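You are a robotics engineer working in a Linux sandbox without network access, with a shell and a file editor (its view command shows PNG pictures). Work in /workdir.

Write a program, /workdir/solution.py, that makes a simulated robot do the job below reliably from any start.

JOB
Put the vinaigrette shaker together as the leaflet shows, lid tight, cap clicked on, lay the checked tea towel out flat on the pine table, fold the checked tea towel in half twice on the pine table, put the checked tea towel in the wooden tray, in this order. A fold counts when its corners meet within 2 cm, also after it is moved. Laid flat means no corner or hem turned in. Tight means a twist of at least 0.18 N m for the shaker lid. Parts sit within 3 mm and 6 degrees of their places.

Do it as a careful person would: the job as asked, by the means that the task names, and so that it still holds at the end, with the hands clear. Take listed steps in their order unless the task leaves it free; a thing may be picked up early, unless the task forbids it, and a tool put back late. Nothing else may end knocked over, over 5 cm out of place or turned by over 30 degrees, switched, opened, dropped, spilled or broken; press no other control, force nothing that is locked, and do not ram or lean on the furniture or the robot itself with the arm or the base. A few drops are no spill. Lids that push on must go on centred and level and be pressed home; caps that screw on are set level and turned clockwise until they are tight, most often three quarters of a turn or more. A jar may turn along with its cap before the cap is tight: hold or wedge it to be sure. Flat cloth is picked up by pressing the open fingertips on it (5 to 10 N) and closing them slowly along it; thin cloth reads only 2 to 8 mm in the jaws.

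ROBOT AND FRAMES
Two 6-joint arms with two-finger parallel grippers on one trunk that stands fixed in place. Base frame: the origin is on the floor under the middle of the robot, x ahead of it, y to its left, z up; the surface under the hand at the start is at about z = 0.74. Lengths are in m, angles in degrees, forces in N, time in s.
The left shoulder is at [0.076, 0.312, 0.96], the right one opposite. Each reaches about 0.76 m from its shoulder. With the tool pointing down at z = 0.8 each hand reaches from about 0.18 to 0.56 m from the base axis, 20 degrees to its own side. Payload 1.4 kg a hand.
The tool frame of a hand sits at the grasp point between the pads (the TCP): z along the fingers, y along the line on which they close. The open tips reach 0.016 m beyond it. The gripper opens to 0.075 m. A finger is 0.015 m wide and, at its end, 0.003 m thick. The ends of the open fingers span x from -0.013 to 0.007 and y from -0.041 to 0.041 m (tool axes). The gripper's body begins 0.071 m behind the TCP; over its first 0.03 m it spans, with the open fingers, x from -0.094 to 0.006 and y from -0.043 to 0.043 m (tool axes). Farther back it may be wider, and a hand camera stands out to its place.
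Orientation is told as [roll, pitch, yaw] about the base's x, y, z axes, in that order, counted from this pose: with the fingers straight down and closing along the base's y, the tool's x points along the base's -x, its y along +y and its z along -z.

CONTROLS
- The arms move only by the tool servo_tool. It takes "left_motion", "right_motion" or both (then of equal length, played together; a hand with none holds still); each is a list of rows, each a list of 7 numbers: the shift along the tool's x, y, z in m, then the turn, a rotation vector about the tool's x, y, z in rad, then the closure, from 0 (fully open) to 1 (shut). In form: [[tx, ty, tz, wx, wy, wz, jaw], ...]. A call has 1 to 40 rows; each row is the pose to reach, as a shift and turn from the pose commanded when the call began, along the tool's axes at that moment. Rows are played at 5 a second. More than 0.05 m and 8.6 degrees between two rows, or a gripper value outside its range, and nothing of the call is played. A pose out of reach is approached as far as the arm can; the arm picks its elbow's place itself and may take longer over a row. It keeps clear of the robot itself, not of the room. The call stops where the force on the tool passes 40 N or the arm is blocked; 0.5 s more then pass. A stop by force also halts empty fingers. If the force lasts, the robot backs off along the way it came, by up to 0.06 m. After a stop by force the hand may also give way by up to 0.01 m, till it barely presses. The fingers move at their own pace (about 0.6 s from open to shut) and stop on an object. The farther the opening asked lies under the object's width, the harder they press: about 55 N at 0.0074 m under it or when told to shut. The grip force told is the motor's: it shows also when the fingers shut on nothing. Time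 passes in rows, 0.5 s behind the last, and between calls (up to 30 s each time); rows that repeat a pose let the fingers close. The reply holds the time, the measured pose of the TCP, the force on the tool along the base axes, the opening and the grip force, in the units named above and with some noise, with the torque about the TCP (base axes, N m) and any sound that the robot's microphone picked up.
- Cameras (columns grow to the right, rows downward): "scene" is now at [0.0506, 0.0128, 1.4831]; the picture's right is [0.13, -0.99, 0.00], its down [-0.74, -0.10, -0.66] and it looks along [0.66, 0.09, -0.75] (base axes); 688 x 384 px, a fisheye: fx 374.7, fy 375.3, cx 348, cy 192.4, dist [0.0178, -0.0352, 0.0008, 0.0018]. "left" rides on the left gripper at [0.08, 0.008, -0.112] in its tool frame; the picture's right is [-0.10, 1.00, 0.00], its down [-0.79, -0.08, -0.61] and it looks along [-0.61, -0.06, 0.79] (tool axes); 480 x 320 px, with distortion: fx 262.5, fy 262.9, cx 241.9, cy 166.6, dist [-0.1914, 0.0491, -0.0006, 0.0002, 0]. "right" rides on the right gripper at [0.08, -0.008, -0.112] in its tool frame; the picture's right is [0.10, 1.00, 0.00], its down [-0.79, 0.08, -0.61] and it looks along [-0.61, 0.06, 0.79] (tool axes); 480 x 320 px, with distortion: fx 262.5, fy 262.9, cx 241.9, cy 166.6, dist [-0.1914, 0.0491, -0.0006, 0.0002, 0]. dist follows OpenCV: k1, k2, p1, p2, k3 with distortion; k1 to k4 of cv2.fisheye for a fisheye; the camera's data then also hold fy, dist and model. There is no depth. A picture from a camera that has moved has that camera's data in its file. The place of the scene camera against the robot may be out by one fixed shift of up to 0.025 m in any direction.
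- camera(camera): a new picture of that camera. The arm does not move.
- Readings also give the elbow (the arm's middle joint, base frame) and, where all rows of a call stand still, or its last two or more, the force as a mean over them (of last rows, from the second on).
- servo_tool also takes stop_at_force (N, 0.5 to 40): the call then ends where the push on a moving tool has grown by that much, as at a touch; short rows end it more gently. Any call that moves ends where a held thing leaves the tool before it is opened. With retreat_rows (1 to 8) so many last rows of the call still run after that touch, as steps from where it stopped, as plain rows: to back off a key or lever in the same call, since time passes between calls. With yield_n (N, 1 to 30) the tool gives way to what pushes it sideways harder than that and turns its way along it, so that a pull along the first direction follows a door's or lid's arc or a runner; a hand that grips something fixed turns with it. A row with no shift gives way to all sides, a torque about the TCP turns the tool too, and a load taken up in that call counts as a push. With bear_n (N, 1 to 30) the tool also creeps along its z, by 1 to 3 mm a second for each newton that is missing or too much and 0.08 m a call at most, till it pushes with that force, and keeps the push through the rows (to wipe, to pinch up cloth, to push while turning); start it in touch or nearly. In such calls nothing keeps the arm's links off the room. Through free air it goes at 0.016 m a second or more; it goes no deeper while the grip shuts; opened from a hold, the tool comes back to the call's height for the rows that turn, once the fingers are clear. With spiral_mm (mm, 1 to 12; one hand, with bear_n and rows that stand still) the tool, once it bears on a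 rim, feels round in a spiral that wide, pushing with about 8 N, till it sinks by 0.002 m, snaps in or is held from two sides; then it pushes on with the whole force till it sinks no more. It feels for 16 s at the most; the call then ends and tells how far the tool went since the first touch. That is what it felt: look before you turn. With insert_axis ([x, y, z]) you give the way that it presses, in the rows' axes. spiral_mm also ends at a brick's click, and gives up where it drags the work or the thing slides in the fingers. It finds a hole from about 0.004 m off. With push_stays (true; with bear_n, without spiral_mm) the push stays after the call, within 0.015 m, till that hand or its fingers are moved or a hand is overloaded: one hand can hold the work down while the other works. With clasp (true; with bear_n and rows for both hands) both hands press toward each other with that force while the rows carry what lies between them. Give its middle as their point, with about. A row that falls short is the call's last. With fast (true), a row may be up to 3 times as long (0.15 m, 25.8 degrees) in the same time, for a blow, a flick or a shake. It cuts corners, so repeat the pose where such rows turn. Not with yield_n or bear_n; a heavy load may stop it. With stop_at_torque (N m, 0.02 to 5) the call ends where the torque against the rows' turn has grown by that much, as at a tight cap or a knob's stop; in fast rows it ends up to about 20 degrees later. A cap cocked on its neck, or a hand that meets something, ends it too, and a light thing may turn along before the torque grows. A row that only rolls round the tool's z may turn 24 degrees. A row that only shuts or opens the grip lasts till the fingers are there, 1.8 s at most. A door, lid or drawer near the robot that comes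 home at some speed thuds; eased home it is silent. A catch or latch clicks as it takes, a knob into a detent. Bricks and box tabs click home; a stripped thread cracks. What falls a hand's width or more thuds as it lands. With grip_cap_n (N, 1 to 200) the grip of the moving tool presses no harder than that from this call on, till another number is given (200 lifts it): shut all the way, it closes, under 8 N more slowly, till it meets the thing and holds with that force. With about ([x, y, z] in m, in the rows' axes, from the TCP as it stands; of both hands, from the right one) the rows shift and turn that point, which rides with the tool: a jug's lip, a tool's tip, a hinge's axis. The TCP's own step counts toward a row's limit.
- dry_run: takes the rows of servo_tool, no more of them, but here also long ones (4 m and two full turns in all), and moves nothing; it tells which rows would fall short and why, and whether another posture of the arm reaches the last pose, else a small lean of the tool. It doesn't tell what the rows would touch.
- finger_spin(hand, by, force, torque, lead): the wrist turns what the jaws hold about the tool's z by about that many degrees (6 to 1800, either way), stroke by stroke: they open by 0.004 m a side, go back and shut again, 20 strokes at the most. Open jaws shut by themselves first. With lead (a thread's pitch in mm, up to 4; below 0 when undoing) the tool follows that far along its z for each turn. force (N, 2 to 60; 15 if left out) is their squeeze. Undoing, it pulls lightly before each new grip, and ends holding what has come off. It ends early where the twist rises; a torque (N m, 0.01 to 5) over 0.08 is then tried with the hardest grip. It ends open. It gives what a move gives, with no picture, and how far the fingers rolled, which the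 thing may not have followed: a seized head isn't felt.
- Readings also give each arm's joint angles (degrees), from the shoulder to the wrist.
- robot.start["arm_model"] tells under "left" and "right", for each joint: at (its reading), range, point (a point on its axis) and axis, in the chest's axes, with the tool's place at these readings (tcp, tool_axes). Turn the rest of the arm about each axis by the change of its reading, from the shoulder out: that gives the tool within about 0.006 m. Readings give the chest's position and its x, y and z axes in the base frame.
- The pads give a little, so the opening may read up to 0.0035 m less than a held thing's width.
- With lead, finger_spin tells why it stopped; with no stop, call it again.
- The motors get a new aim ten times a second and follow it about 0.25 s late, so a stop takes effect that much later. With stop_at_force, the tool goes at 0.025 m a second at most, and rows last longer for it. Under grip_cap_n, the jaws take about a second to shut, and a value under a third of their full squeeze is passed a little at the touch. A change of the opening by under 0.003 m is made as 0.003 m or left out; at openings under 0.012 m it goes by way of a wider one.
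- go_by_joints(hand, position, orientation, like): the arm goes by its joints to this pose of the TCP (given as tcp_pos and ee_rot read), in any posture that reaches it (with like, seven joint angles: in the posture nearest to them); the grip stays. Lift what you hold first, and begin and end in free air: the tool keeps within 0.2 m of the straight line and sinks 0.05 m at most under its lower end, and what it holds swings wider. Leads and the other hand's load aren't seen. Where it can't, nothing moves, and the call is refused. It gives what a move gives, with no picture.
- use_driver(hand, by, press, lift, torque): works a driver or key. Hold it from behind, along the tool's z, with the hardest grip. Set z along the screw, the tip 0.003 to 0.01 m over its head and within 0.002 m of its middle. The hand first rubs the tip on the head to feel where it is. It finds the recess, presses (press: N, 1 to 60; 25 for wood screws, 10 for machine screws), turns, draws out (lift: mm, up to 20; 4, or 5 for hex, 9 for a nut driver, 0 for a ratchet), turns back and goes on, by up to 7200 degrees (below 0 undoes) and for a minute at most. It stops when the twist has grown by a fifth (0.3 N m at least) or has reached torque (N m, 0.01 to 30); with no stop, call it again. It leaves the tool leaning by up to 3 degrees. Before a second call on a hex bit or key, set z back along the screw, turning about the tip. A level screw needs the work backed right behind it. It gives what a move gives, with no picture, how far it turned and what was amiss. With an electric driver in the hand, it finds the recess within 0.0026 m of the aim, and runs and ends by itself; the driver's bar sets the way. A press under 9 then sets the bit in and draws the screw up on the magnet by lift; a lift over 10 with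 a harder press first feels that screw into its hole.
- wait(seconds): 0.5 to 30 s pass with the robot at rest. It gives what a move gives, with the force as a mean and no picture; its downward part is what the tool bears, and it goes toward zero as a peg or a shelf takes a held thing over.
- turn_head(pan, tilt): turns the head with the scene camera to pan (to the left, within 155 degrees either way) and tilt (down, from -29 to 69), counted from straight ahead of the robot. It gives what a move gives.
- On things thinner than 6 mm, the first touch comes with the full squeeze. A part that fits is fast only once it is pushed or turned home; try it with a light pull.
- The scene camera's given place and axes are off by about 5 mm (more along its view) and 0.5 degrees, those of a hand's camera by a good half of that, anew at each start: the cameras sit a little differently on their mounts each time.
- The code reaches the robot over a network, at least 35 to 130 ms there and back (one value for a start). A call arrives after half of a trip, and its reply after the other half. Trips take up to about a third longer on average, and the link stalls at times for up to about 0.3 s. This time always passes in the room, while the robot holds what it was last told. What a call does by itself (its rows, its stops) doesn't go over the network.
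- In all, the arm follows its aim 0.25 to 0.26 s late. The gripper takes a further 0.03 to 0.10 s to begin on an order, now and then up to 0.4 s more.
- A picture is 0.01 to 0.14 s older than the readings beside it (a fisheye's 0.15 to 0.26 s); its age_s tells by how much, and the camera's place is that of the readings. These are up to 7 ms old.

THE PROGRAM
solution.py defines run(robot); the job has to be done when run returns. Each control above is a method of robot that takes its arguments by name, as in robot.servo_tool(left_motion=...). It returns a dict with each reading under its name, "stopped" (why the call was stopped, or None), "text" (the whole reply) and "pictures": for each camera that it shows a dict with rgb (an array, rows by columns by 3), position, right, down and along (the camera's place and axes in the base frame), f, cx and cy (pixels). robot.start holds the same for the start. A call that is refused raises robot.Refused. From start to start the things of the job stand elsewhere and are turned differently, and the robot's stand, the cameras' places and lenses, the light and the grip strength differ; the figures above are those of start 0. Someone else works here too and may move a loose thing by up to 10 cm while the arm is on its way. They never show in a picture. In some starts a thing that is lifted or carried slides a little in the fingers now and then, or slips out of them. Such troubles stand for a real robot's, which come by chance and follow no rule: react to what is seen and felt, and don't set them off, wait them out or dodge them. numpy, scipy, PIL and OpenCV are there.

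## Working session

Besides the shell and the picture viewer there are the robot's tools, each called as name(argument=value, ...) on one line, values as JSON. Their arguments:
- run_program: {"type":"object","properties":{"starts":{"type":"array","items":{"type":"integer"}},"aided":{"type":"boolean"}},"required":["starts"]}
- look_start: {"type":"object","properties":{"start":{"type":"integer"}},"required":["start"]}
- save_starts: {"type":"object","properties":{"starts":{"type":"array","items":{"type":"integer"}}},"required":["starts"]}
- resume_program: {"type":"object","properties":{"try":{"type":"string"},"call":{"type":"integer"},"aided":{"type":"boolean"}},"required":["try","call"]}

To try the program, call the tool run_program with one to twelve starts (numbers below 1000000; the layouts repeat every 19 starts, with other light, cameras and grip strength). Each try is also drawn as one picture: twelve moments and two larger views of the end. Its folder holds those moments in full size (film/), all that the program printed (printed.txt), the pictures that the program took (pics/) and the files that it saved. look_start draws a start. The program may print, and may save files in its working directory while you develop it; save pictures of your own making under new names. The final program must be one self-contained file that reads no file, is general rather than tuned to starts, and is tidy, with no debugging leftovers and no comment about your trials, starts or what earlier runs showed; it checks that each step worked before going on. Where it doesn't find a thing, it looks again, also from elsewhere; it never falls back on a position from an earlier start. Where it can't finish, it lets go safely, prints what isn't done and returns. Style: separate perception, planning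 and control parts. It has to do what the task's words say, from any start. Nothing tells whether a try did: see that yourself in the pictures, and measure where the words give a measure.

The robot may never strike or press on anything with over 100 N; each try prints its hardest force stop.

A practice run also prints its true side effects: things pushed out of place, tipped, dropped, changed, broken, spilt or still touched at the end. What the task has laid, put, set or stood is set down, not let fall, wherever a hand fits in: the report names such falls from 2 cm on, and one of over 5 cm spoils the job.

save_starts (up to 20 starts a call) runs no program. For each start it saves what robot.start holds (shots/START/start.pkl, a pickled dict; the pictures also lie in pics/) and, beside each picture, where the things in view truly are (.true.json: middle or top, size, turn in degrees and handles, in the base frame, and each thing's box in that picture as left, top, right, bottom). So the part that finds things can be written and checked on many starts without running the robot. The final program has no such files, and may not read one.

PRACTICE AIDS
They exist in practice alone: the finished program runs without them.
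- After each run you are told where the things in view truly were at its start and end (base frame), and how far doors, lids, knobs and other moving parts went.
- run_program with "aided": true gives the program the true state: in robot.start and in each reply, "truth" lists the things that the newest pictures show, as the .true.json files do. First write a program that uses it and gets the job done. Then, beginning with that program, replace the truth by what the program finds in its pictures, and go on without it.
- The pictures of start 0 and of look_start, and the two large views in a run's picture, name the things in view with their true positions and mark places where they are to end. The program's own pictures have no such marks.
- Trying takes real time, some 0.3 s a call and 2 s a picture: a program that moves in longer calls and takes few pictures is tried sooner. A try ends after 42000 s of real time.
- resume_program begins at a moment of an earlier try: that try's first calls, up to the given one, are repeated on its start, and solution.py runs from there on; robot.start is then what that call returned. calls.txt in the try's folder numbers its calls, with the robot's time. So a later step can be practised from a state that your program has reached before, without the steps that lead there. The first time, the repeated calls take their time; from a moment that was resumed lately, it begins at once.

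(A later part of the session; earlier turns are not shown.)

```bash
cd /workdir/dev; cat src/26_cloth.py; cat src/40_control.py; cat src/50_job.py
```

```text
CLOTH = Grid((0.15, 0.72), (-0.76, 0.5), 0.002)
CLOTH_LEVEL = TABLE + 0.002
CHECK = 0.04


@dataclass
class Corner:
    """A corner of the cloth's outline: its tip, its bisector and the angle between its sides.

    It is `sound` if it lies flat and the stripes run along its sides, so that it is one of the towel's own.
    """
    tip: np.ndarray
    inward: np.ndarray
    angle: float = 180
    sound: bool = False


def contour_of(mask, grid):
    """The outline of a mask, anticlockwise, with a point every millimetre."""
    contours, _ = cv2.findContours(mask.astype(np.uint8), cv2.RETR_EXTERNAL, cv2.CHAIN_APPROX_NONE)
    if not contours or cv2.contourArea(max(contours, key=len)) * grid.cell ** 2 < 4e-4:
        return np.zeros((0, 2))
    points = ndimage.gaussian_filter1d(grid.place(max(contours, key=len)[:, 0, ::-1]), 1.2, axis=0, mode="wrap")
    points = np.vstack([points, points[:1]])
    marks = np.r_[0, np.cumsum(norm(np.diff(points, axis=0)))]
    points = np.array([np.interp(np.arange(0, marks[-1], 0.001), marks, column) for column in points.T]).T
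    return points if cross2(points, np.roll(points, -1, 0)).sum() > 0 else points[::-1]


def line_through(points):
    """A point on the line that fits the points best, and its direction from first to last."""
    way = np.linalg.svd(points - points.mean(0), full_matrices=False)[2][0]
    return points.mean(0), way * np.sign(way @ (points[-1] - points[0]))


def corners_of(contour, reach=35, bluntest=130):
    """The jutting corners of a contour, judged by `reach` millimetres of each side."""
    if len(contour) < 3 * reach:
        return []
    back, ahead = (unit(np.roll(contour, shift, 0) - contour) for shift in (reach, -reach))
    angles = np.degrees(np.arctan2(cross2(ahead, back), (ahead * back).sum(1))) % 360
    corners = []
    for index in np.flatnonzero((angles == ndimage.minimum_filter1d(angles, reach + 1, mode="wrap")) & (angles < bluntest)):
        (a, u), (b, v) = (line_through(contour.take(index + way * np.arange(6, reach + 1), 0, mode="wrap"))
                          for way in (1, -1))
        tip = a + u * cross2(b - a, v) / max(cross2(u, v), 1e-6)
        if norm(tip - contour[index]) > 0.008:
            tip, u, v = contour[index], ahead[index], back[index]
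        corners.append(Corner(vec(tip, TABLE), vec(unit(u + v), 0), angle_between(u, v)))
    return corners


def checks_in(red, mask, grid):
    """The middles of the red squares in which the towel's stripes cross."""
    red = ndimage.gaussian_filter(red, 0.0028 / grid.cell)
    peaks = np.argwhere((red == ndimage.maximum_filter(red, round(0.016 / grid.cell) | 1)) & mask & (red > 0.2))
    peaks = peaks[((peaks > 0) & (peaks < np.array(red.shape) - 1)).all(1)]
    if not len(peaks):
        return np.zeros((0, 2))
    peaks = peaks[red[tuple(peaks.T)] > 0.62 * np.percentile(red[tuple(peaks.T)], 80)]
    middle = red[tuple(peaks.T)]
    sides = np.array([[red[tuple((peaks + way * step).T)] for step in np.eye(2, dtype=int)] for way in (-1, 1)])
    return grid.place(peaks + ((sides[1] - sides[0]) / np.maximum(4 * middle - 2 * sides.sum(0), 1e-6)).T)


class Weave:
    """A run of checks that belong to one unbroken piece of the cloth, grown from one of them.

    `weft` holds their places on the cloth itself and `points` those on the table.
    """

    def __init__(self, checks, seed, yaw, slack=0.007):
        self.weft, self.points = np.zeros((0, 2)), np.zeros((0, 2))
        if not len(checks):
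            return
        tree, self.axes = cKDTree(checks), np.array([heading(yaw)[:2], heading(yaw + 90)[:2]])
        taken = {(0, 0): tree.query(seed[:2])[1]}
        while len(taken) > len(self.points):
            self.weft, self.points = CHECK * np.array(list(taken)), checks[list(taken.values())]
            for cell in sorted({(i + a, j + b) for i, j in taken for a, b in ((1, 0), (-1, 0), (0, 1), (0, -1))} - set(taken)):
                miss, index = tree.query(self.place(CHECK * vec(cell)))
                if miss < slack and index not in taken.values():
                    taken[cell] = index

    def _near(self, spot):
        """The affine map from the cloth to the table that holds about a spot on the cloth."""
        offsets = self.weft - spot
        weights = 1 / (1 + (norm(offsets) / 0.05) ** 4)
        design = np.c_[offsets, np.ones(len(offsets))]
        stiff = np.diag([1, 1, 0]) * 2e-4 * weights.max()
        return np.linalg.solve(design.T * weights @ design + stiff,
                               design.T * weights @ self.points + stiff[:, :2] @ self.axes)

    def place(self, spot):
        """Where a spot of the cloth lies on the table."""
        return self._near(spot)[2]

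    def spot(self, place):
        """Which spot of the cloth lies at a place on the table."""
        spot = self.weft[np.argmin(norm(self.points - place[:2]))]
        for _ in range(2):
            local = self._near(spot)
            spot = spot + np.linalg.solve(local[:2].T, place[:2] - local[2])
        return spot


class Cloth:
    """The towel as one view shows it, taken to lie on the table."""

    def __init__(self, view, layout, grid=CLOTH):
        colours = Colours(view)
        self.grid, self.mask = grid, layout.towel(view, grid)
        self.contour = contour_of(self.mask, grid)
        self.area = self.mask.sum() * grid.cell ** 2
        self.checks = checks_in(view.from_above(colours.red, grid, CLOTH_LEVEL), self.mask, grid)
        shown = view.from_above((~colours.dark).astype(np.float32), grid) > 0.9
        shown[[0, -1]] = shown[:, [0, -1]] = False
        self.shown = grown(shown, -round(0.006 / grid.cell))
        self.corners = [replace(corner, sound=self._sound(corner)) for corner in corners_of(self.contour) if self.shows(corner.tip[None])[0]]

    def _sound(self, corner):
        near, yaw = self.checks[norm(self.checks - (corner.tip + corner.inward * 0.045)[:2]) < 0.065], bearing(corner.inward) + 45
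        return (abs(corner.angle - 92) < 25 and len(Weave(near, corner.tip + corner.inward * 0.035, yaw).points) > 3
                and abs(weave_yaw(near, yaw) - yaw) < 14)

    def shows(self, points):
        """Which of the points are in the picture and not behind a gripper."""
        return ndimage.map_coordinates(self.shown, self.grid.cells(points).T, order=0)

    def corner_near(self, guess, within):
        """The corner that is most like an expected one, or None."""
        return best((norm(corner.tip - guess.tip) + angle_between(corner.inward, guess.inward) / 3000, corner)
                    for corner in self.corners
                    if norm(corner.tip - guess.tip) < within and angle_between(corner.inward, guess.inward) < 60)

    def edge_offset(self, start, along, outward, span, within=0.02):
        """How far the outline lies outward of an expected edge, over a span of its length; or None."""
        offsets = self.contour - start[:2]
        course = unit(np.roll(self.contour, -5, 0) - np.roll(self.contour, 5, 0))
        on_edge = (abs(offsets @ along[:2] - np.mean(span)) < np.ptp(span) / 2) & (abs(offsets @ outward[:2]) < within)
        on_edge &= (cross2(outward, course) > 0.85) & self.shows(self.contour)
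        return np.median(offsets[on_edge] @ outward[:2]) if on_edge.sum() > 8 else None

    def tip_toward(self, way, near=None, within=1.0):
        """The part of the outline that juts out farthest this way, or None."""
        points = self.contour if near is None else self.contour[norm(self.contour - near[:2]) < within]
        if not len(points):
            return None
        tip = vec(points[np.argmax(points @ way[:2])], TABLE)
        cells = self.grid.points(TABLE)[self.mask]
        return Corner(tip, unit(cells[norm(cells - tip) < 0.035].mean(0) - tip))

    def corner_toward(self, way, near=None, within=1.0):
        """The corner that points this way; failing that the outline's blunt tip; or None."""
        tip = self.tip_toward(way, near, within)
        return tip and (self.corner_near(Corner(tip.tip, -way), 0.03) or tip)

    def top(self):
        """The largest run of checks, which is that of the layer on top."""
        weaves, seeds = [Weave(self.checks[:0], None, 0)], self.checks
        while len(seeds) > 3 and len(weaves) < 9:
            seed = seeds[np.argmin(norm(seeds - seeds.mean(0)))]
            weaves.append(Weave(self.checks, seed, weave_yaw(self.checks[norm(self.checks - seed) < 0.065], 0), 0.005))
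            seeds = seeds[cKDTree(weaves[-1].points).query(seeds)[0] > 0]
        return max(weaves, key=lambda weave: len(weave.points))


def weave_yaw(checks, about):
    """The bearing of the stripes that run nearest to the bearing `about`."""
    pairs = cKDTree(checks).query_pairs(1.15 * CHECK, output_type="ndarray")
    steps = (checks[pairs[:, 1]] - checks[pairs[:, 0]]) @ (1, 1j)
    return about + wrap(np.angle((steps ** 4).sum(), deg=True) / 4 - about, 90)


class Sheet:
    """Cloth that lies as a rectangle, open or folded, measured on the weave of its top layer."""

    def __init__(self, cloth, yaw):
        if len(cloth.checks) < 9:
            raise Trouble("the towel's checks do not show")
        self.cloth, self.yaw = cloth, weave_yaw(cloth.checks, yaw)
        self.weave = Weave(cloth.checks, cloth.checks.mean(0), self.yaw)
        rim = np.array([self.weave.spot(point) for point in cloth.contour[::3]])
        low, high = np.percentile(rim, (4, 96), axis=0)
        shares = (2 * rim - low - high) / (high - low)
        low, high = np.array([[np.median(rim[side * shares[:, axis] >= abs(shares).max(1), axis]) for axis in (0, 1)]
                              for side in (-1, 1)])
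        self.middle, self.size = (low + high) / 2, high - low
        self.rim = rim - self.middle

    def at(self, along, across):
        """Where the spot lies that is so far from the middle, along the stripes of `yaw` and to their left."""
        return vec(self.weave.place(self.middle + (along, across)), TABLE)

    def half(self, axis):
        """Half of the sheet's true length along one of its axes."""
        end = np.eye(2)[axis] * self.size / 2
        return norm(self.at(*end) - self.at(*-end)) / 2

    def raggedness(self):
        """How far the outline strays from the rectangle at most, or stays off one of its corners."""
        corners = np.array(list(itertools.product((-0.5, 0.5), repeat=2))) * self.size
        return max(abs((abs(self.rim) - self.size / 2).max(1)).max(), cKDTree(self.rim).query(corners)[0].max())

    def seen_again(self, spot, cloth):
        """Where a spot, counted from the middle, lies in a closer view of the cloth; None if that view differs."""
        if len(cloth.checks) < 4:
            return None
        misses, matches = cKDTree(cloth.checks).query(self.weave.points)
        anchor = np.argmin(norm(self.weave.points - self.at(*spot)[:2]) + 2 * misses)
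        weave = Weave(cloth.checks, cloth.checks[matches[anchor]], self.yaw)
        if len(weave.points) < 4 or misses[anchor] > 0.024:
            return None
        return vec(weave.place(self.middle + spot - self.weave.weft[anchor]), TABLE)


def patch(point, reach=0.1):
    return Grid((point[0] - reach, point[0] + reach), (point[1] - reach, point[1] + reach), 0.001)


# ======================================================================================
# Control
# ======================================================================================

class Arm:
    """One arm: its calibration, its last reading, and the aim that its servo holds."""

    def __init__(self, name, start):
        self.name = name
        self.side = 1 if name == "left" else -1
        self.chain = Chain(self.side)
        self.errors = np.zeros(9)
        self.read(start)
        self.rated_mount = self.chain.forward(self.q).inverse().then(camera_pose(start["pictures"][name]))
        self.mount = self.rated_mount
        self.aim, self.goal = self.q.copy(), self.q.copy()
        self.course = np.zeros(6)
        self.trim = np.zeros((2, 6))
        self.unsure = np.ones(6, bool)
        self.gap = self.opening
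        self.load = np.zeros(3)

    def read(self, reply):
        axes = Rotation.from_euler("xyz", reply[self.name + "_ee_rot"], degrees=True).as_matrix()
        self.q = self.chain.inverse(Pose(vec(reply[self.name + "_tcp_pos"]), axes @ FINGERS_DOWN))
        self.force = vec(reply.get(self.name + "_mean force", reply[self.name + "_force"]))
        self.torque = vec(reply[self.name + "_torque"])
        self.opening = reply[self.name + "_opening"]

    @property
    def pose(self):
        return self.chain.true_pose(self.q, self.errors)

    @property
    def target(self):
        """The pose that the arm was last sent to."""
        return self.chain.true_pose(self.goal, self.errors)

    def joints_for(self, pose):
        return self.chain.reading_for(pose, self.errors)

    def margin(self, pose):
        return self.chain.margin(self.joints_for(pose))

    def outward(self, point):
        """The bearing of a point from this arm's base."""
        return bearing(point - self.chain.base)

    def lead(self, q, course):
        """What the aim has to be ahead by for joints that move the way of `course`."""
        trim = np.where(course > 0, self.trim[0], self.trim[1])
        return course * self.chain.play(q) + abs(course) * trim

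    def learn(self, run_in):
        """After a move through free air, takes in how far the joints really trailed."""
        moved = (run_in * self.course > 0.5) & (abs(self.course) > 0.99)
        miss = np.where(moved, self.aim - self.q - self.lead(self.q, self.course), 0)
        astray = self.unsure | (abs(miss) > 1)
        self.aim = self.aim - np.where(astray, miss, 0)
        for row, way in enumerate((self.course > 0, self.course < 0)):
            self.trim[row] = np.clip(self.trim[row] + np.where(way & ~astray, 0.7 * miss, 0), -1, 1)
        self.unsure &= ~moved

    def check_aim(self):
        """Long moves magnify small errors. Where the joints trail by more than friction explains, the aim is set right."""
        aim = self.q + self.lead(self.q, self.course) + self.chain.deflection(self.q, self.load)
        if abs(self.aim - aim).max() > 3 and norm(self.force + self.load) < 5:
            trace("aim", self.name, (self.aim - aim).round(1))  #DBG
            self.aim = aim
            self.unsure[:] = True

    def lose_aim(self):
        """The robot has set a new aim by itself: it is guessed from the force on the tool."""
        self.aim = self.q + self.chain.deflection(self.q, -self.force * (norm(self.force) > 4))
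        self.goal = self.q.copy()
        self.course, self.load = np.zeros(6), np.zeros(3)
        self.unsure[:] = True


@dataclass
class Step:
    """One row for one arm: joint angles, the opening, and the force that the tool pushes with."""
    q: np.ndarray
    gap: float
    push: np.ndarray


class Rig:
    """Moves the arms to true poses and takes pictures with true camera poses."""

    ROW_SHIFT, ROW_TURN = 0.048, 8.3

    def __init__(self, robot):
        self.robot = robot
        self.left, self.right = self.arms = Arm("left", robot.start), Arm("right", robot.start)
        self.scene_error = np.zeros(6)
        self.sounds = []
        RIG[0] = self  #DBG

    def other(self, arm):
        return self.left if arm is self.right else self.right

    def call(self, name, **arguments):
        reply = getattr(self.robot, name)(**arguments)
        for arm in self.arms:
            arm.read(reply)
        self.sounds += [line for line in reply["text"].splitlines() if line.startswith("heard")]
        return reply

    def look(self, arm=None):
        """A picture by this arm's camera, or by the scene camera."""
        name = arm.name if arm else "scene"
        picture = self.robot.camera(camera=name)["pictures"][name]
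        if arm is None:
            return View(picture, corrected(camera_pose(picture), self.scene_error))
        arm.q = arm.chain.inverse(camera_pose(picture).then(arm.rated_mount.inverse()))
        return View(picture, arm.pose.then(arm.mount), arm.q, arm.pose)

    def play(self, tracks, hold=2, free=True, **options):
        """Plays tracks of equal length, {arm: [Step]}. Tells whether a stop asked for in `options` came."""
        rows = {arm: self._rows(arm, steps + steps[-1:] * hold) for arm, steps in tracks.items()}
        rows = self._refined(rows)
        count = len(next(iter(rows.values()))) - 1
        for first in range(0, count, 40):
            batch = {arm: track[first:first + 41] for arm, track in rows.items()}
            motions = {arm.name + "_motion": self._relative(arm, track) for arm, track in batch.items()}
            for arm, track in batch.items():
                arm.aim, arm.course, step = track[-1]
                arm.goal, arm.gap, arm.load = step.q, step.gap, step.push
            if self._servo(list(batch), motions, options):
                return True
            for arm, track in batch.items():
                if free:
                    arm.check_aim()
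                if "bear_n" in options:
                    arm.lose_aim()
                elif free and hold and first + 40 >= count and not arm.load.any() and norm(arm.force) < 4:
                    arm.learn(arm.goal - track[max(len(track) - hold - 5, 0)][2].q)
        return False

    def _servo(self, arms, motions, options):
        reply = self.call("servo_tool", **motions, **options)
        stopped = reply["stopped"]
        if stopped or "out of reach" in reply["text"]:
            for arm in arms:
                arm.lose_aim()
        if max(map(float, re.findall(r"short by ([\d.]+) m", reply["text"])), default=0) > 0.012:
            raise Trouble("the arm fell short of its way")
        if stopped and "left the tool" in stopped:
            raise Dropped(stopped)
        if stopped and not {"stop_at_force", "stop_at_torque"} & set(options):
            raise Trouble(f"the arm was stopped: {stopped}")
        return bool(stopped)

    @staticmethod
    def _rows(arm, steps):
        """The aims that make the soft, sticky joints pass through the steps."""
        rows, course, last = [(arm.aim, arm.course, Step(arm.goal, arm.gap, arm.load))], arm.course, arm.goal
        for step in steps:
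            course = np.clip(course + (step.q - last) / 0.06, -1, 1)
            last = step.q
            aim = step.q + arm.lead(step.q, course) + arm.chain.deflection(step.q, step.push)
            rows.append((np.clip(aim, Chain.LOW + 0.5, Chain.HIGH - 0.5), course, step))
        return rows

    def _refined(self, rows):
        """Splits rows that are longer than the servo takes."""
        parts = 1
        for arm, track in rows.items():
            poses = [arm.chain.forward(row[0]) for row in track]
            sizes = [max(norm(b.p - a.p) / self.ROW_SHIFT, norm(rotvec_of(a.R.T @ b.R)) / self.ROW_TURN)
                     for a, b in zip(poses, poses[1:])]
            parts = np.maximum(parts, np.ceil(sizes)).astype(int)
        return {arm: track[:1] + [(a[0] + (b[0] - a[0]) * k / n, b[1], b[2])
                                  for a, b, n in zip(track, track[1:], parts) for k in range(1, n + 1)]
                for arm, track in rows.items()}

    def _relative(self, arm, track):
        origin = arm.chain.forward(track[0][0]).inverse()
        rows = []
        for aim, _, step in track[1:]:
            pose = origin.then(arm.chain.forward(aim))
            closure = min(max(1 - step.gap / WIDEST, 0), 1)
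            rows.append(vec(pose.p, np.radians(rotvec_of(pose.R)), closure).tolist())
        return rows

    def follow(self, routes, pace=0.03, gap=None, push=None, least=1, **options):
        """Takes the arms together along {arm: [Pose]}, by their joints from pose to pose."""
        knots = {}
        for arm, poses in routes.items():
            joints = [arm.joints_for(pose) for pose in poses]
            if min(arm.chain.margin(q) for q in joints) < 0:
                raise Trouble(f"a pose is out of the {arm.name} arm's reach")
            knots[arm] = np.array([arm.goal] + joints)
        lengths = np.max([[self._length(arm, a, b, pace) for a, b in zip(q, q[1:])]
                          for arm, q in knots.items()], axis=0)
        marks = np.r_[0, np.cumsum(lengths + 1e-6)]
        count = max(least, math.ceil(marks[-1]) + (marks[-1] > 2))
        shares = np.arange(1, count + 1) / count
        places = marks[-1] * (shares - 0.06 * np.sin(2 * np.pi * shares))
        tracks = {}
        for arm, q in knots.items():
            joints = np.array([np.interp(places, marks, column) for column in q.T]).T
            end_gap = arm.gap if gap is None else gap
            end_push = np.zeros(3) if push is None else push[arm]
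            tracks[arm] = [Step(row, arm.gap + (end_gap - arm.gap) * share, arm.load + (end_push - arm.load) * share)
                           for row, share in zip(joints, shares)]
        return self.play(tracks, **options)

    @staticmethod
    def _length(arm, a, b, pace):
        """The number of rows that the way between two postures takes."""
        poses = [arm.chain.forward(a + (b - a) * share) for share in (0, 0.5, 1)]
        return sum(max(norm(v.p - u.p) / pace, norm(rotvec_of(u.R.T @ v.R)) / 5.8) for u, v in zip(poses, poses[1:]))

    def straight(self, goals, **options):
        """Takes the tools together in straight lines to {arm: Pose}."""
        count = max(math.ceil(max(norm(pose.p - arm.target.p) / 0.02, norm(rotvec_of(arm.target.R.T @ pose.R)) / 8))
                    for arm, pose in goals.items()) or 1
        return self.follow({arm: [arm.target.toward(pose, k / count) for k in range(1, count + 1)]
                            for arm, pose in goals.items()}, **options)

    def settle(self, goals, within=0.001, tries=6, way=-UP):
        """Works off what friction has left between the tools and {arm: Pose}, across `way`.

        Tiny moves stick and slip, so the joints back off and ease in again, from the side that
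        suits a further move along `way`.
        """
        for attempt in range(tries + 1):
            tracks = {}
            for arm, pose in goals.items():
                wanted, error = arm.joints_for(pose), pose.p - arm.pose.p
                if norm(error - 0.7 * way * (error @ way)) > within * (1 + attempt / 8) or abs(wanted - arm.q).max() > 1:
                    run_in = wanted - arm.joints_for(pose.shifted(-0.008 * way))
                    run_in = np.where(run_in < -0.1, -1, 1) * np.clip(abs(run_in), 0.8, 2)
                    tracks[arm] = [Step(wanted - run_in * share, arm.gap, np.zeros(3))
                                   for share in (1.0, 1.1, 1.1, 1.1, 1.03, 0.55, 0.22, 0.07, 0)]
            trace("settle", [round(1000 * norm((pose.p - arm.pose.p)[:2]), 1) for arm, pose in goals.items()], level=2)  #DBG
            if not tracks or attempt == tries:
                break
            self.play(tracks)

    def nudge(self, goals):
        """Moves the aims of pressing tools a little, by just as much as takes their targets to {arm: Pose}."""
        motions = {}
        for arm, pose in goals.items():
            change = arm.joints_for(pose) - arm.goal
            track = [(arm.aim + change * share, arm.course, Step(arm.goal, arm.gap, arm.load)) for share in (0, 1, 1, 1, 1)]
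            arm.aim, arm.goal = arm.aim + change, arm.goal + change
            motions[arm.name + "_motion"] = self._relative(arm, track)
        self._servo(list(goals), motions, {})

    def grip(self, arms, gap, rows=1, hold=2, **options):
        """Sets the opening while the arms keep their aims."""
        motions = {}
        for arm in arms:
            gaps = np.linspace(arm.gap, gap, rows + 1)[1:].tolist() + [gap] * hold
            motions[arm.name + "_motion"] = [[0.0] * 6 + [min(max(1 - g / WIDEST, 0), 1)] for g in gaps]
            arm.gap = gap
        self._servo(arms, motions, options)

    def relax(self, *arms):
        """Stops pushing, where the tools are."""
        self.follow({arm: [arm.pose] for arm in arms}, least=3, free=False)

    def travel(self, arm, pose, height=OVERHEAD, **options):
        """Goes up, over everything at this height, and down to a pose; short ways stay as low as their ends."""
        if norm((pose.p - arm.target.p)[:2]) < 0.02:
            height = max(pose.p[2], arm.target.p[2])
        if arm.target.p[2] < height - 0.02:
            top = overhead(arm, arm.target, height)
            self.straight({arm: top}, hold=0)
        self.follow({arm: [overhead(arm, pose, height), pose]}, **options)


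# ======================================================================================
# The job
# ======================================================================================

def park(rig, *arms):
    rig.follow({arm: [parking(arm)] for arm in arms or rig.arms}, pace=0.04, gap=WIDEST)


def calibrate(rig):
    """Calibrates arms and cameras. Returns the table's layout and the views of the board."""
    park(rig)
    rig.call("turn_head", pan=0, tilt=58)
    overview = rig.look()
    board, tray = find_board(overview), find_tray(overview)
    if board is None or tray is None:
        raise Trouble("the board or the tray is not to be seen")
    fit = Calibration(rig.arms, board, tray)
    fit.add(None, overview, fit.BOARD, fit.TRAY)
    tours = {rig.right: [(pose, fit.TRAY) for pose in tray_viewpoints(rig.right, tray)], rig.left: []}
    for arm, tour in tours.items():
        for pose, slab in tour + [(pose, fit.BOARD) for pose in board_viewpoints(arm, board)]:
            rig.follow({arm: [pose]}, hold=3)
            fit.add(arm, rig.look(arm), slab)
        park(rig, arm)
    fit.solve((40, 25, 12, 6), [fit.BOARD])
    fit.solve((16, 10, 6, 3, 3), [fit.BOARD, fit.TRAY])
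    trace("calibrated", fit.x.round(1), [fit.support(arm) for arm in (None, *rig.arms)])  #DBG
    keep("fit", rig.arms, board, tray)  #DBG
    rig.scene_error = fit.scene_error(fit.x)
    for arm in rig.arms:
        arm.errors, arm.mount = fit.errors(arm, fit.x), fit.mount(arm, fit.x)
    for shot in fit.shots:
        shot.view.pose = fit.camera(shot.arm, shot.view, fit.x)
    layout = Layout(overview, fit.slab(fit.BOARD, fit.x), fit.slab(fit.TRAY, fit.x))
    return layout, [shot.view for shot in fit.shots if fit.BOARD in shot.cues]
```

```bash
cd /workdir/dev; cat dbg.py; cat mk.sh; cat dry.py; cat build.py; cat t.sh; cat w2.py; cat z2.py
```

```text
import pickle, time, zlib, base64, traceback
np.set_printoptions(precision=3, suppress=True, linewidth=200)
LOG = {'calls': [], 'views': [], 'lines': [], 'states': {}, 'data': []}
TRUTH = {}
CALL0 = [0]
def ncall(): return CALL0[0] + len(LOG['calls'])
def trace(*a, level=1):
    s = f'[{ncall()}] ' + ' '.join(f'{x:.4g}' if isinstance(x, (float, np.floating)) else str(x).replace('np.float64', '') for x in a)
    LOG['lines'].append(s)
    if level == 0: print(s)
    if level == 2 and a[0] != 'settle': LOG['lines'].pop()
def trace_view(v): v.call = ncall(); v.truth = dict(TRUTH); LOG['views'].append(v)
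def keep(name, *a): LOG['data'].append((ncall(), name, a))
KNOWN = {h + x for h in ('left', 'right') for x in ['_tcp_pos', '_ee_rot', '_force', '_torque', '_opening', '_grip_force', '_joint angles', '_elbow', '_mean force', " joints allow a turn about the tool's z of"]} | {'time', 'chest position', 'chest axes', 'head pan, tilt'}
class Spy:
    def __init__(s, robot):
        s.robot = robot; s.start = robot.start; s.Refused = robot.Refused; s.note(robot.start); s.t0 = time.time()
    def note(s, r):
        for t in r.get('truth') or []: TRUTH[t['name']] = t
    def __getattr__(s, name):
        def f(**a):
            r = getattr(s.robot, name)(**a); s.note(r)
            LOG['calls'].append((name, a, {k: v for k, v in r.items() if k != 'pictures'}))
            extra = [l for l in r['text'].split('\n') if l.split(':')[0] not in KNOWN and not l.startswith('stops so far')]
            if extra and name != 'camera': trace('   >', ' | '.join(extra)[:300])
            return r
        return f
def plain(o):
    if isinstance(o, Kind): return ("@kind", o.name)
    if isinstance(o, (Pose, View, Slab, Arm, Chain)) or hasattr(o, '__dataclass_fields__') or type(o).__name__ in ('Scene', 'World', 'Layout'):
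        return ('@', type(o).__name__, {k: plain(v) for k, v in o.__dict__.items()})
    if isinstance(o, dict): return {plain(k) if isinstance(k, Kind) else k: plain(v) for k, v in o.items()}
    if isinstance(o, list): return [plain(v) for v in o]
    if isinstance(o, tuple): return tuple(plain(v) for v in o)
    return o
def unplain(o):
    if isinstance(o, tuple) and len(o) == 2 and isinstance(o[0], str) and o[0] == "@kind": return KINDS[o[1]]
    if isinstance(o, tuple) and len(o) == 3 and isinstance(o[0], str) and o[0] == '@':
        x = object.__new__(globals()[o[1]]); x.__dict__.update({k: unplain(v) for k, v in o[2].items()}); return x
    if isinstance(o, dict): return {unplain(k): unplain(v) for k, v in o.items()}
    if isinstance(o, list): return [unplain(v) for v in o]
    if isinstance(o, tuple): return tuple(unplain(v) for v in o)
    return o
def checkpoint(name, rig, extra=None):
    LOG['states'][name] = (ncall(), pickle.dumps(plain((rig.arms, rig.scene_error, extra)))); trace('checkpoint', name)
def restore(robot, blob):
    n, s = pickle.loads(zlib.decompress(base64.b64decode(blob))); CALL0[0] = LOG['call0'] = n
    rig = object.__new__(Rig); rig.robot = robot; rig.sounds = []
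    rig.arms, rig.scene_error, extra = unplain(pickle.loads(s)); rig.left, rig.right = rig.arms; RIG[0] = rig
    return rig, extra
def save_log(robot):
    open('trace.txt', 'w').write('\n'.join(LOG['lines']) + '\n')
    views, LOG['views'] = LOG['views'], []
    for k in range(0, len(views), 40): pickle.dump(plain(views[k:k + 40]), open(f'views{k // 40:03}.pkl', 'wb'))
    pickle.dump(plain(LOG), open('log.pkl', 'wb')); print('real', round(time.time() - robot.t0), 'calls', ncall())
def debug_run(robot, body):
    robot = Spy(robot)
    try: body(robot)
    except Exception: trace(traceback.format_exc()[-350:], level=0)
    finally: save_log(robot)
def load_log(name, views=True):
    import glob
    log = unplain(pickle.load(open(f'/workdir/runs/{name}/log.pkl', 'rb')))
    for f in sorted(glob.glob(f'/workdir/runs/{name}/views*.pkl')) * views: log['views'] += unplain(pickle.load(open(f, 'rb')))
    return log

TNAMES = {'shaker': 'shaker lid', 'bottle with the strainer': 'strainer insert', 'bottle': 'vinaigrette shaker', 'strainer': 'strainer insert', 'lid': 'shaker lid', 'cap': 'spout cap'}
def verdict(part):
    t = TRUTH.get(TNAMES[part.kind.name])
    return '' if not t else f"err {(((part.at(0.122) if part.kind is SHAKER else part.at(0.119) if part.kind is OPEN_SHAKER else part.middle) - t['centre']) * 1000).round(1)} t{part.tilt:.0f}/{t['tilt']}"
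def truths(*names):
    return ' '.join(f"{n}{TRUTH[TNAMES[n]]['centre']}t{TRUTH[TNAMES[n]]['tilt']}y{TRUTH[TNAMES[n]]['yaw']:.0f}" for n in names or list(TNAMES)[2:] if TNAMES[n] in TRUTH)
KINDS = {k.name: k for k in (BOTTLE, STRAINER, LID, CAP, SHAKER, OPEN_SHAKER)}
def towel_truth(corner=None):
    t = TRUTH.get('checked tea towel')
    if not t: return ''
    c = np.array(t['own_corners'])
    if corner is None: return f"open {t['lies_open']} top {t['top_z']} " + ' '.join(str(x) for x in c)
    k = norm((c - corner.tip)[:, :2]).argmin()
    return f'c{k} err {((corner.tip - c[k]) * 1000).round(0)}'
def towel_held(arm):
    RIG[0].look(arm); t = TRUTH.get('checked tea towel')
    if not t: return ''
    d = np.array(t['own_corners']) - arm.pose.to_base(TIPS); k = norm(d).argmin()
    return f'holds c{k} at {(d[k] * 1000).round(0)}'
RIG = [None]
def C(): return np.array(TRUTH['checked tea towel']['own_corners']) if 'checked tea towel' in TRUTH else np.zeros((4,3))
def mm(v): return (np.asarray(v)*1000).round(0).astype(int).tolist()
def near_truth(p,r=0.06): return {k:mm(d) for k,d in enumerate(C()-p) if norm(d)<r}
def gaps():
    c=C(); t=TRUTH.get('checked tea towel',{}); return 'c1-c0',mm(c[1]-c[0]),'c2-c3',mm(c[2]-c[3]),'c3-c0',mm(c[3]-c[0]),'max',round(1000*norm(c[:,None]-c).max()),round(1000*norm((c[:,None]-c)[...,:2]).max()),'open',t.get('lies_open'),'top',t.get('top_z')
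def spy(name,*arms):
    for a in arms or [None]: RIG[0].look(a)
    trace(name,mm(C()-(0,0,TABLE)),[(mm(a.pose.to_base(TIPS)-a.target.to_base(TIPS)),near_truth(a.pose.to_base(TIPS),0.08)) for a in arms if a])
def sides():
    c=C(); return 'sides',mm(norm(c-np.roll(c,-1,0))),'diag',mm(norm(c[:2]-c[2:])),'open',TRUTH.get('checked tea towel',{}).get('lies_open'),'top',TRUTH.get('checked tea towel',{}).get('top_z')
def uv(way):
    c=C(); k=np.argmax(c[:,2]); return 'uv',mm((c-c[k])@np.array([heading(way),heading(way+90)]).T),'z',mm(c[:,2]-TABLE),'max',mm(norm(c[:,None]-c).max())
PARTS=[{}]
def mark(name,job): checkpoint(name,job.rig,(job.layout,PARTS[0],{a.name:g for a,g in job.grips.items()}))
def resume(robot,cls):
    rig,(layout,parts,*extra)=restore(robot,BLOBS[min(BLOBS,key=lambda t:abs(t-robot.start['time']))]); PARTS[0]=parts; job=cls(rig,layout,parts.values())
    if extra and isinstance(extra[0],dict): job.grips={getattr(rig,n):g for n,g in extra[0].items()}
    return job
def other(job,cls): return cls(job.rig,job.layout,PARTS[0].values())
#!/bin/bash
# mk.sh LIB CLASS 'body' RUN:CHECKPOINT...
cd /workdir/dev; cat $1 > /tmp/x.py; printf 'def body(robot):\n    job=resume(robot,%s); rig=job.rig; L,R=rig.arms\n    %s\n' "$2" "$3" >> /tmp/x.py; shift 3; python3 build.py /tmp/x.py "$@"
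"""dry.py LIB CLASS 'body' RUN:CHECKPOINT : runs a body on a kinematic robot that always sees the checkpoint's scene picture"""
from fake import *
run,cp=sys.argv[4].split(':'); run=glob.glob(f'/workdir/runs/{run}*')[0].split('/')[-1]
rig=FakeRig(run,cp); layout,parts=rig.extra[:2]; job=getattr(sol_dev,sys.argv[2])(rig,layout,parts.values()); L,R=rig.arms; sol_dev.PARTS[0]=parts
rig.view=[v for v in rig.L['views'] if v.fisheye and v.call<=rig.L['states'][cp][0]][-1]; sol_dev.TRUTH.update(rig.view.truth); rig.room=job.room
g=vars(sol_dev); g.update(job=job,rig=rig,L=L,R=R); exec(open(sys.argv[1]).read(),g); exec(sys.argv[3],g); print('rows',rig.rows)
"""build.py final | build.py EXPERIMENT.py [try checkpoint]"""
import sys, glob, pickle, zlib, base64
def source(debug):
    s = ''.join(open(f).read() for f in sorted(glob.glob('/workdir/dev/src/*.py')))
    if debug: return s + open('/workdir/dev/dbg.py').read()
    return ''.join(l for l in s.splitlines(True) if '#DBG' not in l)
if __name__ == '__main__':
    if sys.argv[1] == 'final': s = source(False)
    else:
        s = source(True)
        if len(sys.argv) > 2:
            blobs = {}
            for item in sys.argv[2:]:
                run, name = item.split(':'); run = glob.glob(f'/workdir/runs/{run}*')[0]; log = pickle.load(open(f'{run}/log.pkl', 'rb')); st = log['states'][name]
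                first = log.get('call0', 0); t = [c[2]['time'] for c in log['calls'][:st[0] - first] if 'time' in c[2]][-1]
                blobs[t] = base64.b64encode(zlib.compress(pickle.dumps(st))); print('resume', run.split('/')[-1], 'call', st[0], 't', t)
            s += f'\nBLOBS = {blobs!r}\n'
        s += '\n' + open(sys.argv[1]).read() + '\ndef run(robot): debug_run(robot, body)\n'
    compile(s, 'solution.py', 'exec'); open('/workdir/solution.py', 'w').write(s)
#!/bin/bash
# t.sh RUN : trace without settle lines
grep -v settle /workdir/runs/$1/trace.txt | cut -c1-${2:-250}
"""w2.py PREFIX WORD [cols scale] : scene views taken just before trace lines with WORD"""
from env import *
from v9 import mark
import glob
ims=[]
for d in sorted(glob.glob(f'/workdir/runs/{sys.argv[1]}_*')):
    r=d.split('/')[-1]
    try: L=load_log(r)
    except Exception as e: print(r,e); continue
    for l in L['lines']:
        if l.split(' ')[1:2] and l.split(' ')[1] in sys.argv[2].split(','):
            n=int(l[1:l.index(']')]); vs=[v for v in L['views'] if v.fisheye and v.call<=n]
            im=cv2.resize(mark(vs[-1])[90:370,130:570],(550,350),interpolation=cv2.INTER_CUBIC)
            cv2.putText(im,f"{r[9:]}:{n} {l.split(' ')[1]}",(4,20),0,0.7,(255,255,0),2); ims.append(im)
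print(len(ims)); show(ims[:30],int(sys.argv[3]) if len(sys.argv)>3 else 5,float(sys.argv[4]) if len(sys.argv)>4 else 0.65)
"""z2.py RUN FROM TO cols scale : all views between two calls (scene whole)"""
from env import *
from v9 import mark
L=load_log(sys.argv[1]); ims=[]
for v in L['views']:
    if int(sys.argv[2])<=v.call<=int(sys.argv[3]):
        im=cv2.resize(mark(v)[30:370,90:600] if v.fisheye else mark(v),(510,340),interpolation=cv2.INTER_CUBIC); cv2.putText(im,str(v.call),(4,20),0,0.7,(255,255,0),2); ims.append(im)
show(ims,int(sys.argv[4]),float(sys.argv[5]))
```

```bash
cd /workdir/dev; cat src/52_shaker.py; cat fake.py; cat env.py; cat ed.py
```

```text
def holds(arm, kind):
    return 1.6 * kind.radius - 0.003 < arm.opening < 2 * kind.radius + 0.004


class PartHandler:
    """Finds, carries and sets down the shaker's parts with the left hand."""

    def __init__(self, rig, layout, views):
        self.rig, self.arm, self.layout = rig, rig.left, layout
        self.parts = find_parts((BOTTLE, STRAINER, LID, CAP), views, layout)
        self.held, self.taken_at = None, None

    def room(self, *without):
        return Room(self.layout, [part for kind, part in self.parts.items() if kind not in without])

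    def shot(self):
        return Cues(self.rig.look(self.arm), self.layout)

    def shots_of(self, part):
        shots = []
        for pose in close_viewpoints(self.arm, part, self.room()):
            self.rig.travel(self.arm, pose, hold=3, gap=WIDEST)
            shots.append(self.shot())
        return shots

    def search(self, kind):
        """Looks for a part all over the table, then from other places."""
        views = []
        for wide in (False, True):
            for pose in search_viewpoints(self.arm, self.layout.board, wide):
                self.rig.travel(self.arm, pose, hold=3)
                views.append(self.rig.look(self.arm))
            park(self.rig, self.arm)
            views.append(self.rig.look())
            others = [part for part in self.parts.values() if part.pose.p[2] < TABLE + 0.05]
            found = find_parts([kind], views, self.layout, others)
            if found:
                return found[kind]
        raise Trouble(f"the {kind.name} is not to be found")

    def locate(self, kind):
        """Measures a loose part from close by, and searches for it if it is not where it was."""
        for _ in range(3):
            part = self.parts.pop(kind, None) or self.search(kind)
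            part, support = fit_any_way(part, self.shots_of(part), self.layout.board)
            trace("located", kind.name, support, part.middle, part.tilt, verdict(part))  #DBG
            if support > kind.doubt:
                self.parts[kind] = part
                return part
        raise Trouble(f"the {kind.name} cannot be made out")

    def grasp(self, kind, pose):
        """Takes hold of a part with the tool at this pose, after a last look at it."""
        rig, arm, part = self.rig, self.arm, self.parts[kind]
        if pose is None:
            raise Trouble(f"there is no way to take the {kind.name}")
        rig.travel(arm, pose.raised(0.04), hold=3, gap=gap_for(kind))
        spread = vec(4, 4, 4 if 60 < part.tilt < 120 else 2 if kind is SHAKER else 0.5, 1, 1)
        seen, support = fit_part(part, [self.shot()], spread, (8, 5, 3, 2))
        shift = at_height(seen.middle - part.middle, 0)
        trace("last look", support, (seen.middle - part.middle) * 1000)  #DBG
        if support < 0.7 * kind.doubt or norm(shift) > 0.01:
            raise Trouble(f"the {kind.name} is no longer where it was")
        pose = pose.shifted(shift)
        rig.straight({arm: pose.raised(0.006)}, pace=0.012)
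        rig.settle({arm: pose.raised(0.006)}, within=0.0025)
        rig.straight({arm: pose}, least=3)
        grip = grip_on(part, arm.pose.shifted(-shift))
        rig.grip([arm], 2 * kind.radius, rows=7, hold=0, grip_cap_n=GRASPS[kind].force)
        rig.grip([arm], 0, hold=5)
        trace("gripped", arm.opening, (arm.pose.p - pose.p) * 1000)  #DBG
        if not holds(arm, kind):
            self.let_go(kind)
            raise Trouble(f"the {kind.name} is not in the fingers as it should be")
        self.held, self.taken_at = Part(kind, grip), pose
        del self.parts[kind]

    def pick(self, kind, pose):
        self.grasp(kind, pose)
        self.rig.straight({self.arm: self.arm.target.raised(0.04)}, pace=0.012)

    def in_hand(self, hand=None):
        return Part(self.held.kind, (hand or self.arm.pose).then(self.held.pose))

    def measure_held(self, shot):
        """Brings the place of the held part in the fingers up to date."""
        part = self.in_hand(shot.view.hand)
        seen, support = fit_held(part, shot)
        trace("held", support, shot.view.hand.to_local(seen.middle) * 1000, angle_between(seen.axis, part.axis), verdict(seen))  #DBG
        if support > 0.7 * part.kind.doubt:
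            self.held = Part(part.kind, shot.view.hand.inverse().then(seen.pose))

    def carry(self, goal, target=None, roll=None):
        """Brings the held part over its goal, which lies on the part `target` if one is given.

        Looks at both there and returns the tool's pose that sets it down.
        """
        kind, room = self.held.kind, self.room(target.kind) if target else self.room()
        for rise in (0.06 if target else 0.03, None):
            pose = plan_placing(self.arm, self.held.pose, goal, room, roll)
            if pose is None:
                raise Trouble(f"there is no way to set the {kind.name} down")
            if rise is None:
                return pose
            roll = self.arm.joints_for(pose)[5]
            self.rig.travel(self.arm, overhead(self.arm, pose, pose.p[2] + rise), hold=3)
            shot = self.shot()
            self.measure_held(shot)
            if target:
                shot.hide(self.in_hand(shot.view.hand))
                seen, support = fit_part(target, [shot], vec(3, 3, 0.3, 0.1, 0.1), (8, 5, 3, 2))
                shift = at_height(seen.middle - target.middle, 0)
                trace("target", support, shift * 1000, verdict(seen))  #DBG
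                if support < 0.6 * target.kind.doubt or norm(shift) > 0.01:
                    raise Trouble(f"the {target.kind.name} is no longer where it was")
                goal = Part(kind, goal.pose.shifted(shift))

    def lower(self, pose, force, above=0.012):
        """Goes down through a pose till the tool bears on something. Returns its height over the pose."""
        rig, arm = self.rig, self.arm
        rig.straight({arm: pose.raised(above)}, pace=0.012)
        rig.settle({arm: pose.raised(above)})
        for height in np.arange(above - 0.004, -0.02, -0.004):
            rig.straight({arm: pose.raised(height)}, pace=0.004, free=False)
            if arm.force[2] > force:
                break
        trace("lowered", (arm.pose.p - pose.p) * 1000, arm.force)  #DBG
        return arm.pose.p[2] - pose.p[2]

    def push(self, force):
        """Presses straight down from where the tool bears."""
        arm = self.arm
        here = arm.target.raised(arm.pose.p[2] - arm.target.p[2]) if not arm.load.any() else arm.target
        self.rig.follow({arm: [here]}, push={arm: -UP * force}, least=4)
        if (lacking := force - arm.force[2]) > 4:
            self.rig.follow({arm: [here]}, push={arm: -UP * (force + min(lacking, 10))}, least=2, free=False)
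        trace("pushed", (arm.pose.p - here.p) * 1000, arm.force)  #DBG

    def slip_on(self, pose, above):
        """Lowers the held part over a neck; where it catches on the rim, tries a little aside."""
        for ahead, aside in ((0, 0), (1, 0), (-1, 0), (0, 1), (0, -1)):
            shift = at_height(pose.R @ vec(ahead, aside, 0), 0) * 0.0025
            if self.lower(pose.shifted(shift), 5, above) < 0.006:
                return
        raise Trouble(f"the {self.held.kind.name} catches on the rim")

    def let_go(self, kind):
        rig, arm = self.rig, self.arm
        if self.held:
            self.parts[kind], self.held = self.in_hand(), None
        rig.relax(arm)
        rig.grip([arm], gap_for(kind), rows=3)
        rig.straight({arm: leant_into_reach(arm, arm.target.backed(0.03).raised(0.015), 1) or arm.target}, pace=0.012)

    def put(self, goal, roll=None):
        """Sets the held part down on the table or the board."""
        self.lower(self.carry(goal, roll=roll), 4)
        part = self.in_hand()
        self.let_go(goal.kind)
        self.parts[goal.kind] = resting(part if goal.fallen else part_at(goal.kind, part.middle), at_height(part.middle, goal.surface()[:, 2].min()))

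    def upright(self, kind):
        """Measures a loose part, and first stands it up if it has fallen."""
        for _ in range(5):
            part = self.locate(kind)
            if not part.fallen:
                return part
            move = plan_raising(self.arm, part, self.room(kind))
            self.pick(kind, move and move.grasp)
            self.put(move.goal, self.arm.joints_for(move.placing)[5])
        raise Trouble(f"the {kind.name} does not stay upright")

    def put_back(self):
        """Sets the held part down on a free place: upright if that can be done, else as it was taken."""
        kind, room = self.held.kind, self.room()
        self.rig.travel(self.arm, overhead(self.arm, self.arm.target))
        try:
            self.put(standing(kind, plan_site(self.arm, room, self.in_hand())))
        except Dropped:
            raise
        except Trouble:
            self.rig.travel(self.arm, self.taken_at.raised(0.03))
            self.lower(self.taken_at, 4)
            self.let_go(kind)


class ShakerJob(PartHandler):
    """Assembles the shaker; the right hand holds the bottle for the last twist."""

    TIGHT = 0.28

    def steps(self):
        return [("put the strainer in", self.insert_strainer), ("put the lid on", self.start_lid),
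                ("tighten the lid", self.tighten_lid), ("click the cap on", self.fit_cap)]

    def free_hands(self):
        """Sets down whatever is held, so that a step can be begun again."""
        rig, arm = self.rig, self.arm
        if rig.right.gap < WIDEST:
            self.release_bottle()
        if self.held and holds(arm, self.held.kind):
            with contextlib.suppress(Dropped):
                self.put_back()
        self.held = None
        rig.grip([arm], WIDEST)
        rig.travel(arm, parking(arm))

    def base(self, kind, leeway=1.0):
        """The bottle with what is on it so far, standing level within `leeway` of a good site, and freshly measured."""
        for _ in range(2):
            base = self.upright(kind)
            site = plan_site(self.arm, self.room(kind), base)
            if base.tilt < 5 and norm(base.pose.p - site) < leeway:
                return base
            self.pick(kind, plan_grasp(self.arm, base, self.room(kind)))
            self.put(standing(kind, site))
            leeway = 1.0
        raise Trouble(f"the {kind.name} does not stand")

    def join(self, base, part, whole):
        """Takes note that a part has become one with its base."""
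        del self.parts[base.kind], self.parts[part.kind]
        self.parts[whole] = standing(whole, at_height(part.pose.p, base.pose.p[2]))

    def bring(self, seat, target, roll=None):
        """Fetches a part and returns the tool's pose that seats it, with the part held over that."""
        part = self.upright(seat.kind)
        self.pick(seat.kind, plan_grasp(self.arm, part, self.room(seat.kind)))
        return self.carry(seat, target, roll)

    def inspect(self, seat):
        """The part that was fitted to this seat, with how far it lies off: sideways and upward."""
        self.parts.pop(seat.kind, None)
        part, support = fit_part(seat, self.shots_of(seat), vec(6, 6, 5, 10, 10))
        offset = part.middle - seat.middle
        trace("inspected", seat.kind.name, support, offset * 1000, part.tilt, verdict(part))  #DBG
        if support < 0.85 * seat.kind.doubt:
            raise Trouble(f"the {seat.kind.name} is not on the shaker")
        self.parts[seat.kind] = part
        return part, norm(offset[:2]), offset[2]

    def press(self, part, force, gap):
        """Presses a fitted part with the fingertips, one of them on its higher side."""
        arm = self.arm
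        out = arm.outward(part.top)
        yaw = out + wrap(bearing(part.axis) + 90 - out, 180) * (part.tilt > 3)
        pose = reaching(arm, part.top, yaw).backed(0.016)
        self.rig.travel(arm, pose.raised(0.025), gap=gap, grip_cap_n=10)
        self.lower(pose, 4)
        self.push(force)
        self.rig.relax(arm)
        self.rig.straight({arm: pose.raised(0.03)}, pace=0.012)

    def press_home(self, seat, forces, gap):
        for force in (*forces, None):
            part, aside, above = self.inspect(seat)
            if aside < 0.004 and above < (0.0018 if force else 0.0035) and part.tilt < 5:
                return part
            if force is None or aside > 0.01:
                raise Trouble(f"the {seat.kind.name} does not go home")
            self.press(part, force, gap)

    def insert_strainer(self):
        bottle = self.base(BOTTLE, 0.02)
        seat = standing(STRAINER, bottle.at(STRAINER_SEAT))
        self.lower(self.bring(seat, bottle), 5, above=0.017)
        self.let_go(STRAINER)
        self.join(bottle, self.press_home(seat, (14, 20, 25), 0.026), OPEN_SHAKER)

    def run_down(self):
        """One stroke of the held lid, pressed so that the bottle does not turn along."""
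        rig, arm = self.rig, self.arm
        self.push(18)
        z0 = arm.pose.p[2]  #DBG
        rig.follow({arm: screwing(arm, self.in_hand(arm.target).middle, 2 * STROKE) or [arm.target]}, push={arm: -UP * 18})
        trace("stroke", (arm.pose.p[2] - z0) * 1000, arm.q[5], arm.force, arm.torque)  #DBG
        self.let_go(self.held.kind)

    def start_lid(self):
        bottle = self.base(OPEN_SHAKER)
        seat = standing(LID, bottle.at(LID_SEAT + 1.5 * THREAD_PITCH))
        self.slip_on(self.bring(seat, bottle, -STROKE), 0.024)
        self.run_down()
        lid, _, above = self.inspect(seat)
        if above > 0.003 or lid.tilt > 6:
            raise Trouble("the lid sits cocked")
        self.join(bottle, lid, SHAKER)

    def take_by_lid(self):
        point = self.base(SHAKER).at(GRASPS[SHAKER].height + 0.002)
        self.grasp(SHAKER, screwing_grasp(self.arm, point))

    def tighten_lid(self):
        """Runs the lid down, then lifts the shaker to where the right hand can hold the bottle."""
        rig, left, right = self.rig, self.rig.left, self.rig.right
        self.take_by_lid()
        self.run_down()
        self.take_by_lid()
        rig.straight({left: left.target.raised(0.04)}, pace=0.012)
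        rig.travel(left, screwing_grasp(left, MEETING))
        hold = bottle_hold(right, self.in_hand())
        rig.follow({right: [hold.backed(0.07).raised(0.06), hold.backed(0.07)]}, gap=WIDEST)
        rig.straight({right: hold}, pace=0.015)
        rig.grip([right], 0, hold=7, grip_cap_n=40)
        trace("holding", right.opening, right.force, left.force, left.torque, right.torque)  #DBG
        if not holds(right, BOTTLE):
            raise Trouble("the right hand has not got hold of the bottle")
        tight = any(self.twist(regrip) for regrip in (False, True, True))
        self.release_bottle()
        self.put(standing(SHAKER, plan_stand(left, self.room())))
        if not tight:
            raise Trouble("the lid does not come tight")

    def twist(self, regrip):
        """Turns the lid in small steps against the right hand. Tells whether both felt it come tight."""
        rig, left, right = self.rig, self.rig.left, self.rig.right
        if regrip:
            rig.grip([left], WIDEST, rows=2)
            rig.follow({left: screwing(left, self.in_hand(left.target).middle, -STROKE - left.q[5])})
            rig.grip([left], 0, hold=7)
        idle = np.array([left.torque[2], -right.torque[2]])
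        while poses := screwing(left, self.in_hand(left.target).middle, 5):
            rig.follow({left: poses}, free=False)
            twist = np.array([left.torque[2], -right.torque[2]]) - idle
            trace("twist", left.q[5], twist, level=1 if twist.max() > 0.15 else 2)  #DBG
            if twist.min() > self.TIGHT:
                rig.follow({left: screwing(left, self.in_hand(left.target).middle, -4)}, free=False)
                return True
        return False

    def release_bottle(self):
        rig, right = self.rig, self.rig.right
        rig.grip([right], WIDEST, rows=3)
        rig.straight({right: right.target.backed(0.07)}, pace=0.015)
        rig.follow({right: [right.target.raised(0.06), parking(right)]})

    def fit_cap(self):
        shaker = self.base(SHAKER)
        seat = standing(CAP, shaker.at(CAP_SEAT))
        self.slip_on(self.bring(seat, shaker), 0.02)
        self.rig.sounds.clear()
        for force in (12, 18, 24, 30):
            clicked = self.clicked()
            self.push(force)
            if clicked:
                break
        self.let_go(CAP)
        cap, aside, above = self.inspect(seat)
        if aside < 0.004 and not self.clicked():
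            self.press(cap, 33, 0.0)
            cap, aside, above = self.inspect(seat)
        if aside > 0.004 or above > 0.003 and not self.clicked():
            raise Trouble("the cap does not go home")
        self.join(shaker, cap, SHAKER)

    def clicked(self):
        return any("snap" in sound or "click" in sound for sound in self.rig.sounds)
"""A kinematic stand-in that replays one scene picture, to catch plain errors in motion code."""
from env import *
class FakeRig(Rig):
    def __init__(s,run,cp='cal'):
        s.L=load_log(run); st=unplain(pickle.loads(s.L['states'][cp][1])); s.arms,s.scene_error,s.extra=st; s.left,s.right=s.arms; s.sounds=[]; s.rows=0; sol_dev.RIG[0]=s; s.views=[]; s.room=None; s.worst=1
    def _servo(s,arms,motions,options):
        s.rows+=len(next(iter(motions.values())))
        for a in arms: a.q=a.goal.copy(); a.opening=max(a.gap,0.002); a.force=-a.load*1.2
        return False
    def play(s,tracks,**o):
        if s.room:
            for a,steps in tracks.items():
                for st in steps:
                    P=a.chain.true_pose(st.q,a.errors); c=s.room.distance(P.to_base(gripper_points(st.gap)))
                    if c<0.008: print('  close',a.name,P.p,round(c,3))
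        return Rig.play(s,tracks,**o)
    def look(s,arm=None): return s.view
def guard_play(s,tracks,**o):
    n=len(next(iter(tracks.values()))); g=[arm_gap(s.arms,{a:a.chain.true_pose(tracks[a][k].q,a.errors) for a in tracks}) for k in range(n)]; b=[body_gap(a,st.q) for a in tracks for st in tracks[a]]
    if min(g)<0.028 or min(b)<0.003: print('  guard',round(min(g),3),np.argmin(g),n,round(min(b),3),[tracks[a][-1] and a.chain.forward(tracks[a][-1].q).p for a in tracks])
    return _play(s,tracks,**o)
_play=FakeRig.play; FakeRig.play=guard_play
import sys; sys.path.insert(0,'/workdir/dev')
import build, mont, glob, json
open('/tmp/sol_dev.py','w').write(build.source(True)); sys.path.insert(0,'/tmp')
from sol_dev import *
import sol_dev
def show(ims,cols=2,scale=1.0,out='/workdir/view/a.png'): mont.mont([np.ascontiguousarray(i) for i in ims],out,cols,scale)
def sub(f,a,b,n=1):
    f='/workdir/dev/src/'+f if '/' not in f else f
    s=open(f).read(); assert s.count(a)==n,(f,a,s.count(a)); open(f,'w').write(s.replace(a,b))
def cut(f,a,b,new):
    """replace from start of a up to (not including) b; b=None: to the end"""
    f='/workdir/dev/src/'+f if '/' not in f else f
    s=open(f).read(); assert s.count(a)==1,(f,a,s.count(a)); i=s.index(a); j=len(s) if b is None else s.index(b,i+len(a)); open(f,'w').write(s[:i]+new+s[j:])
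```

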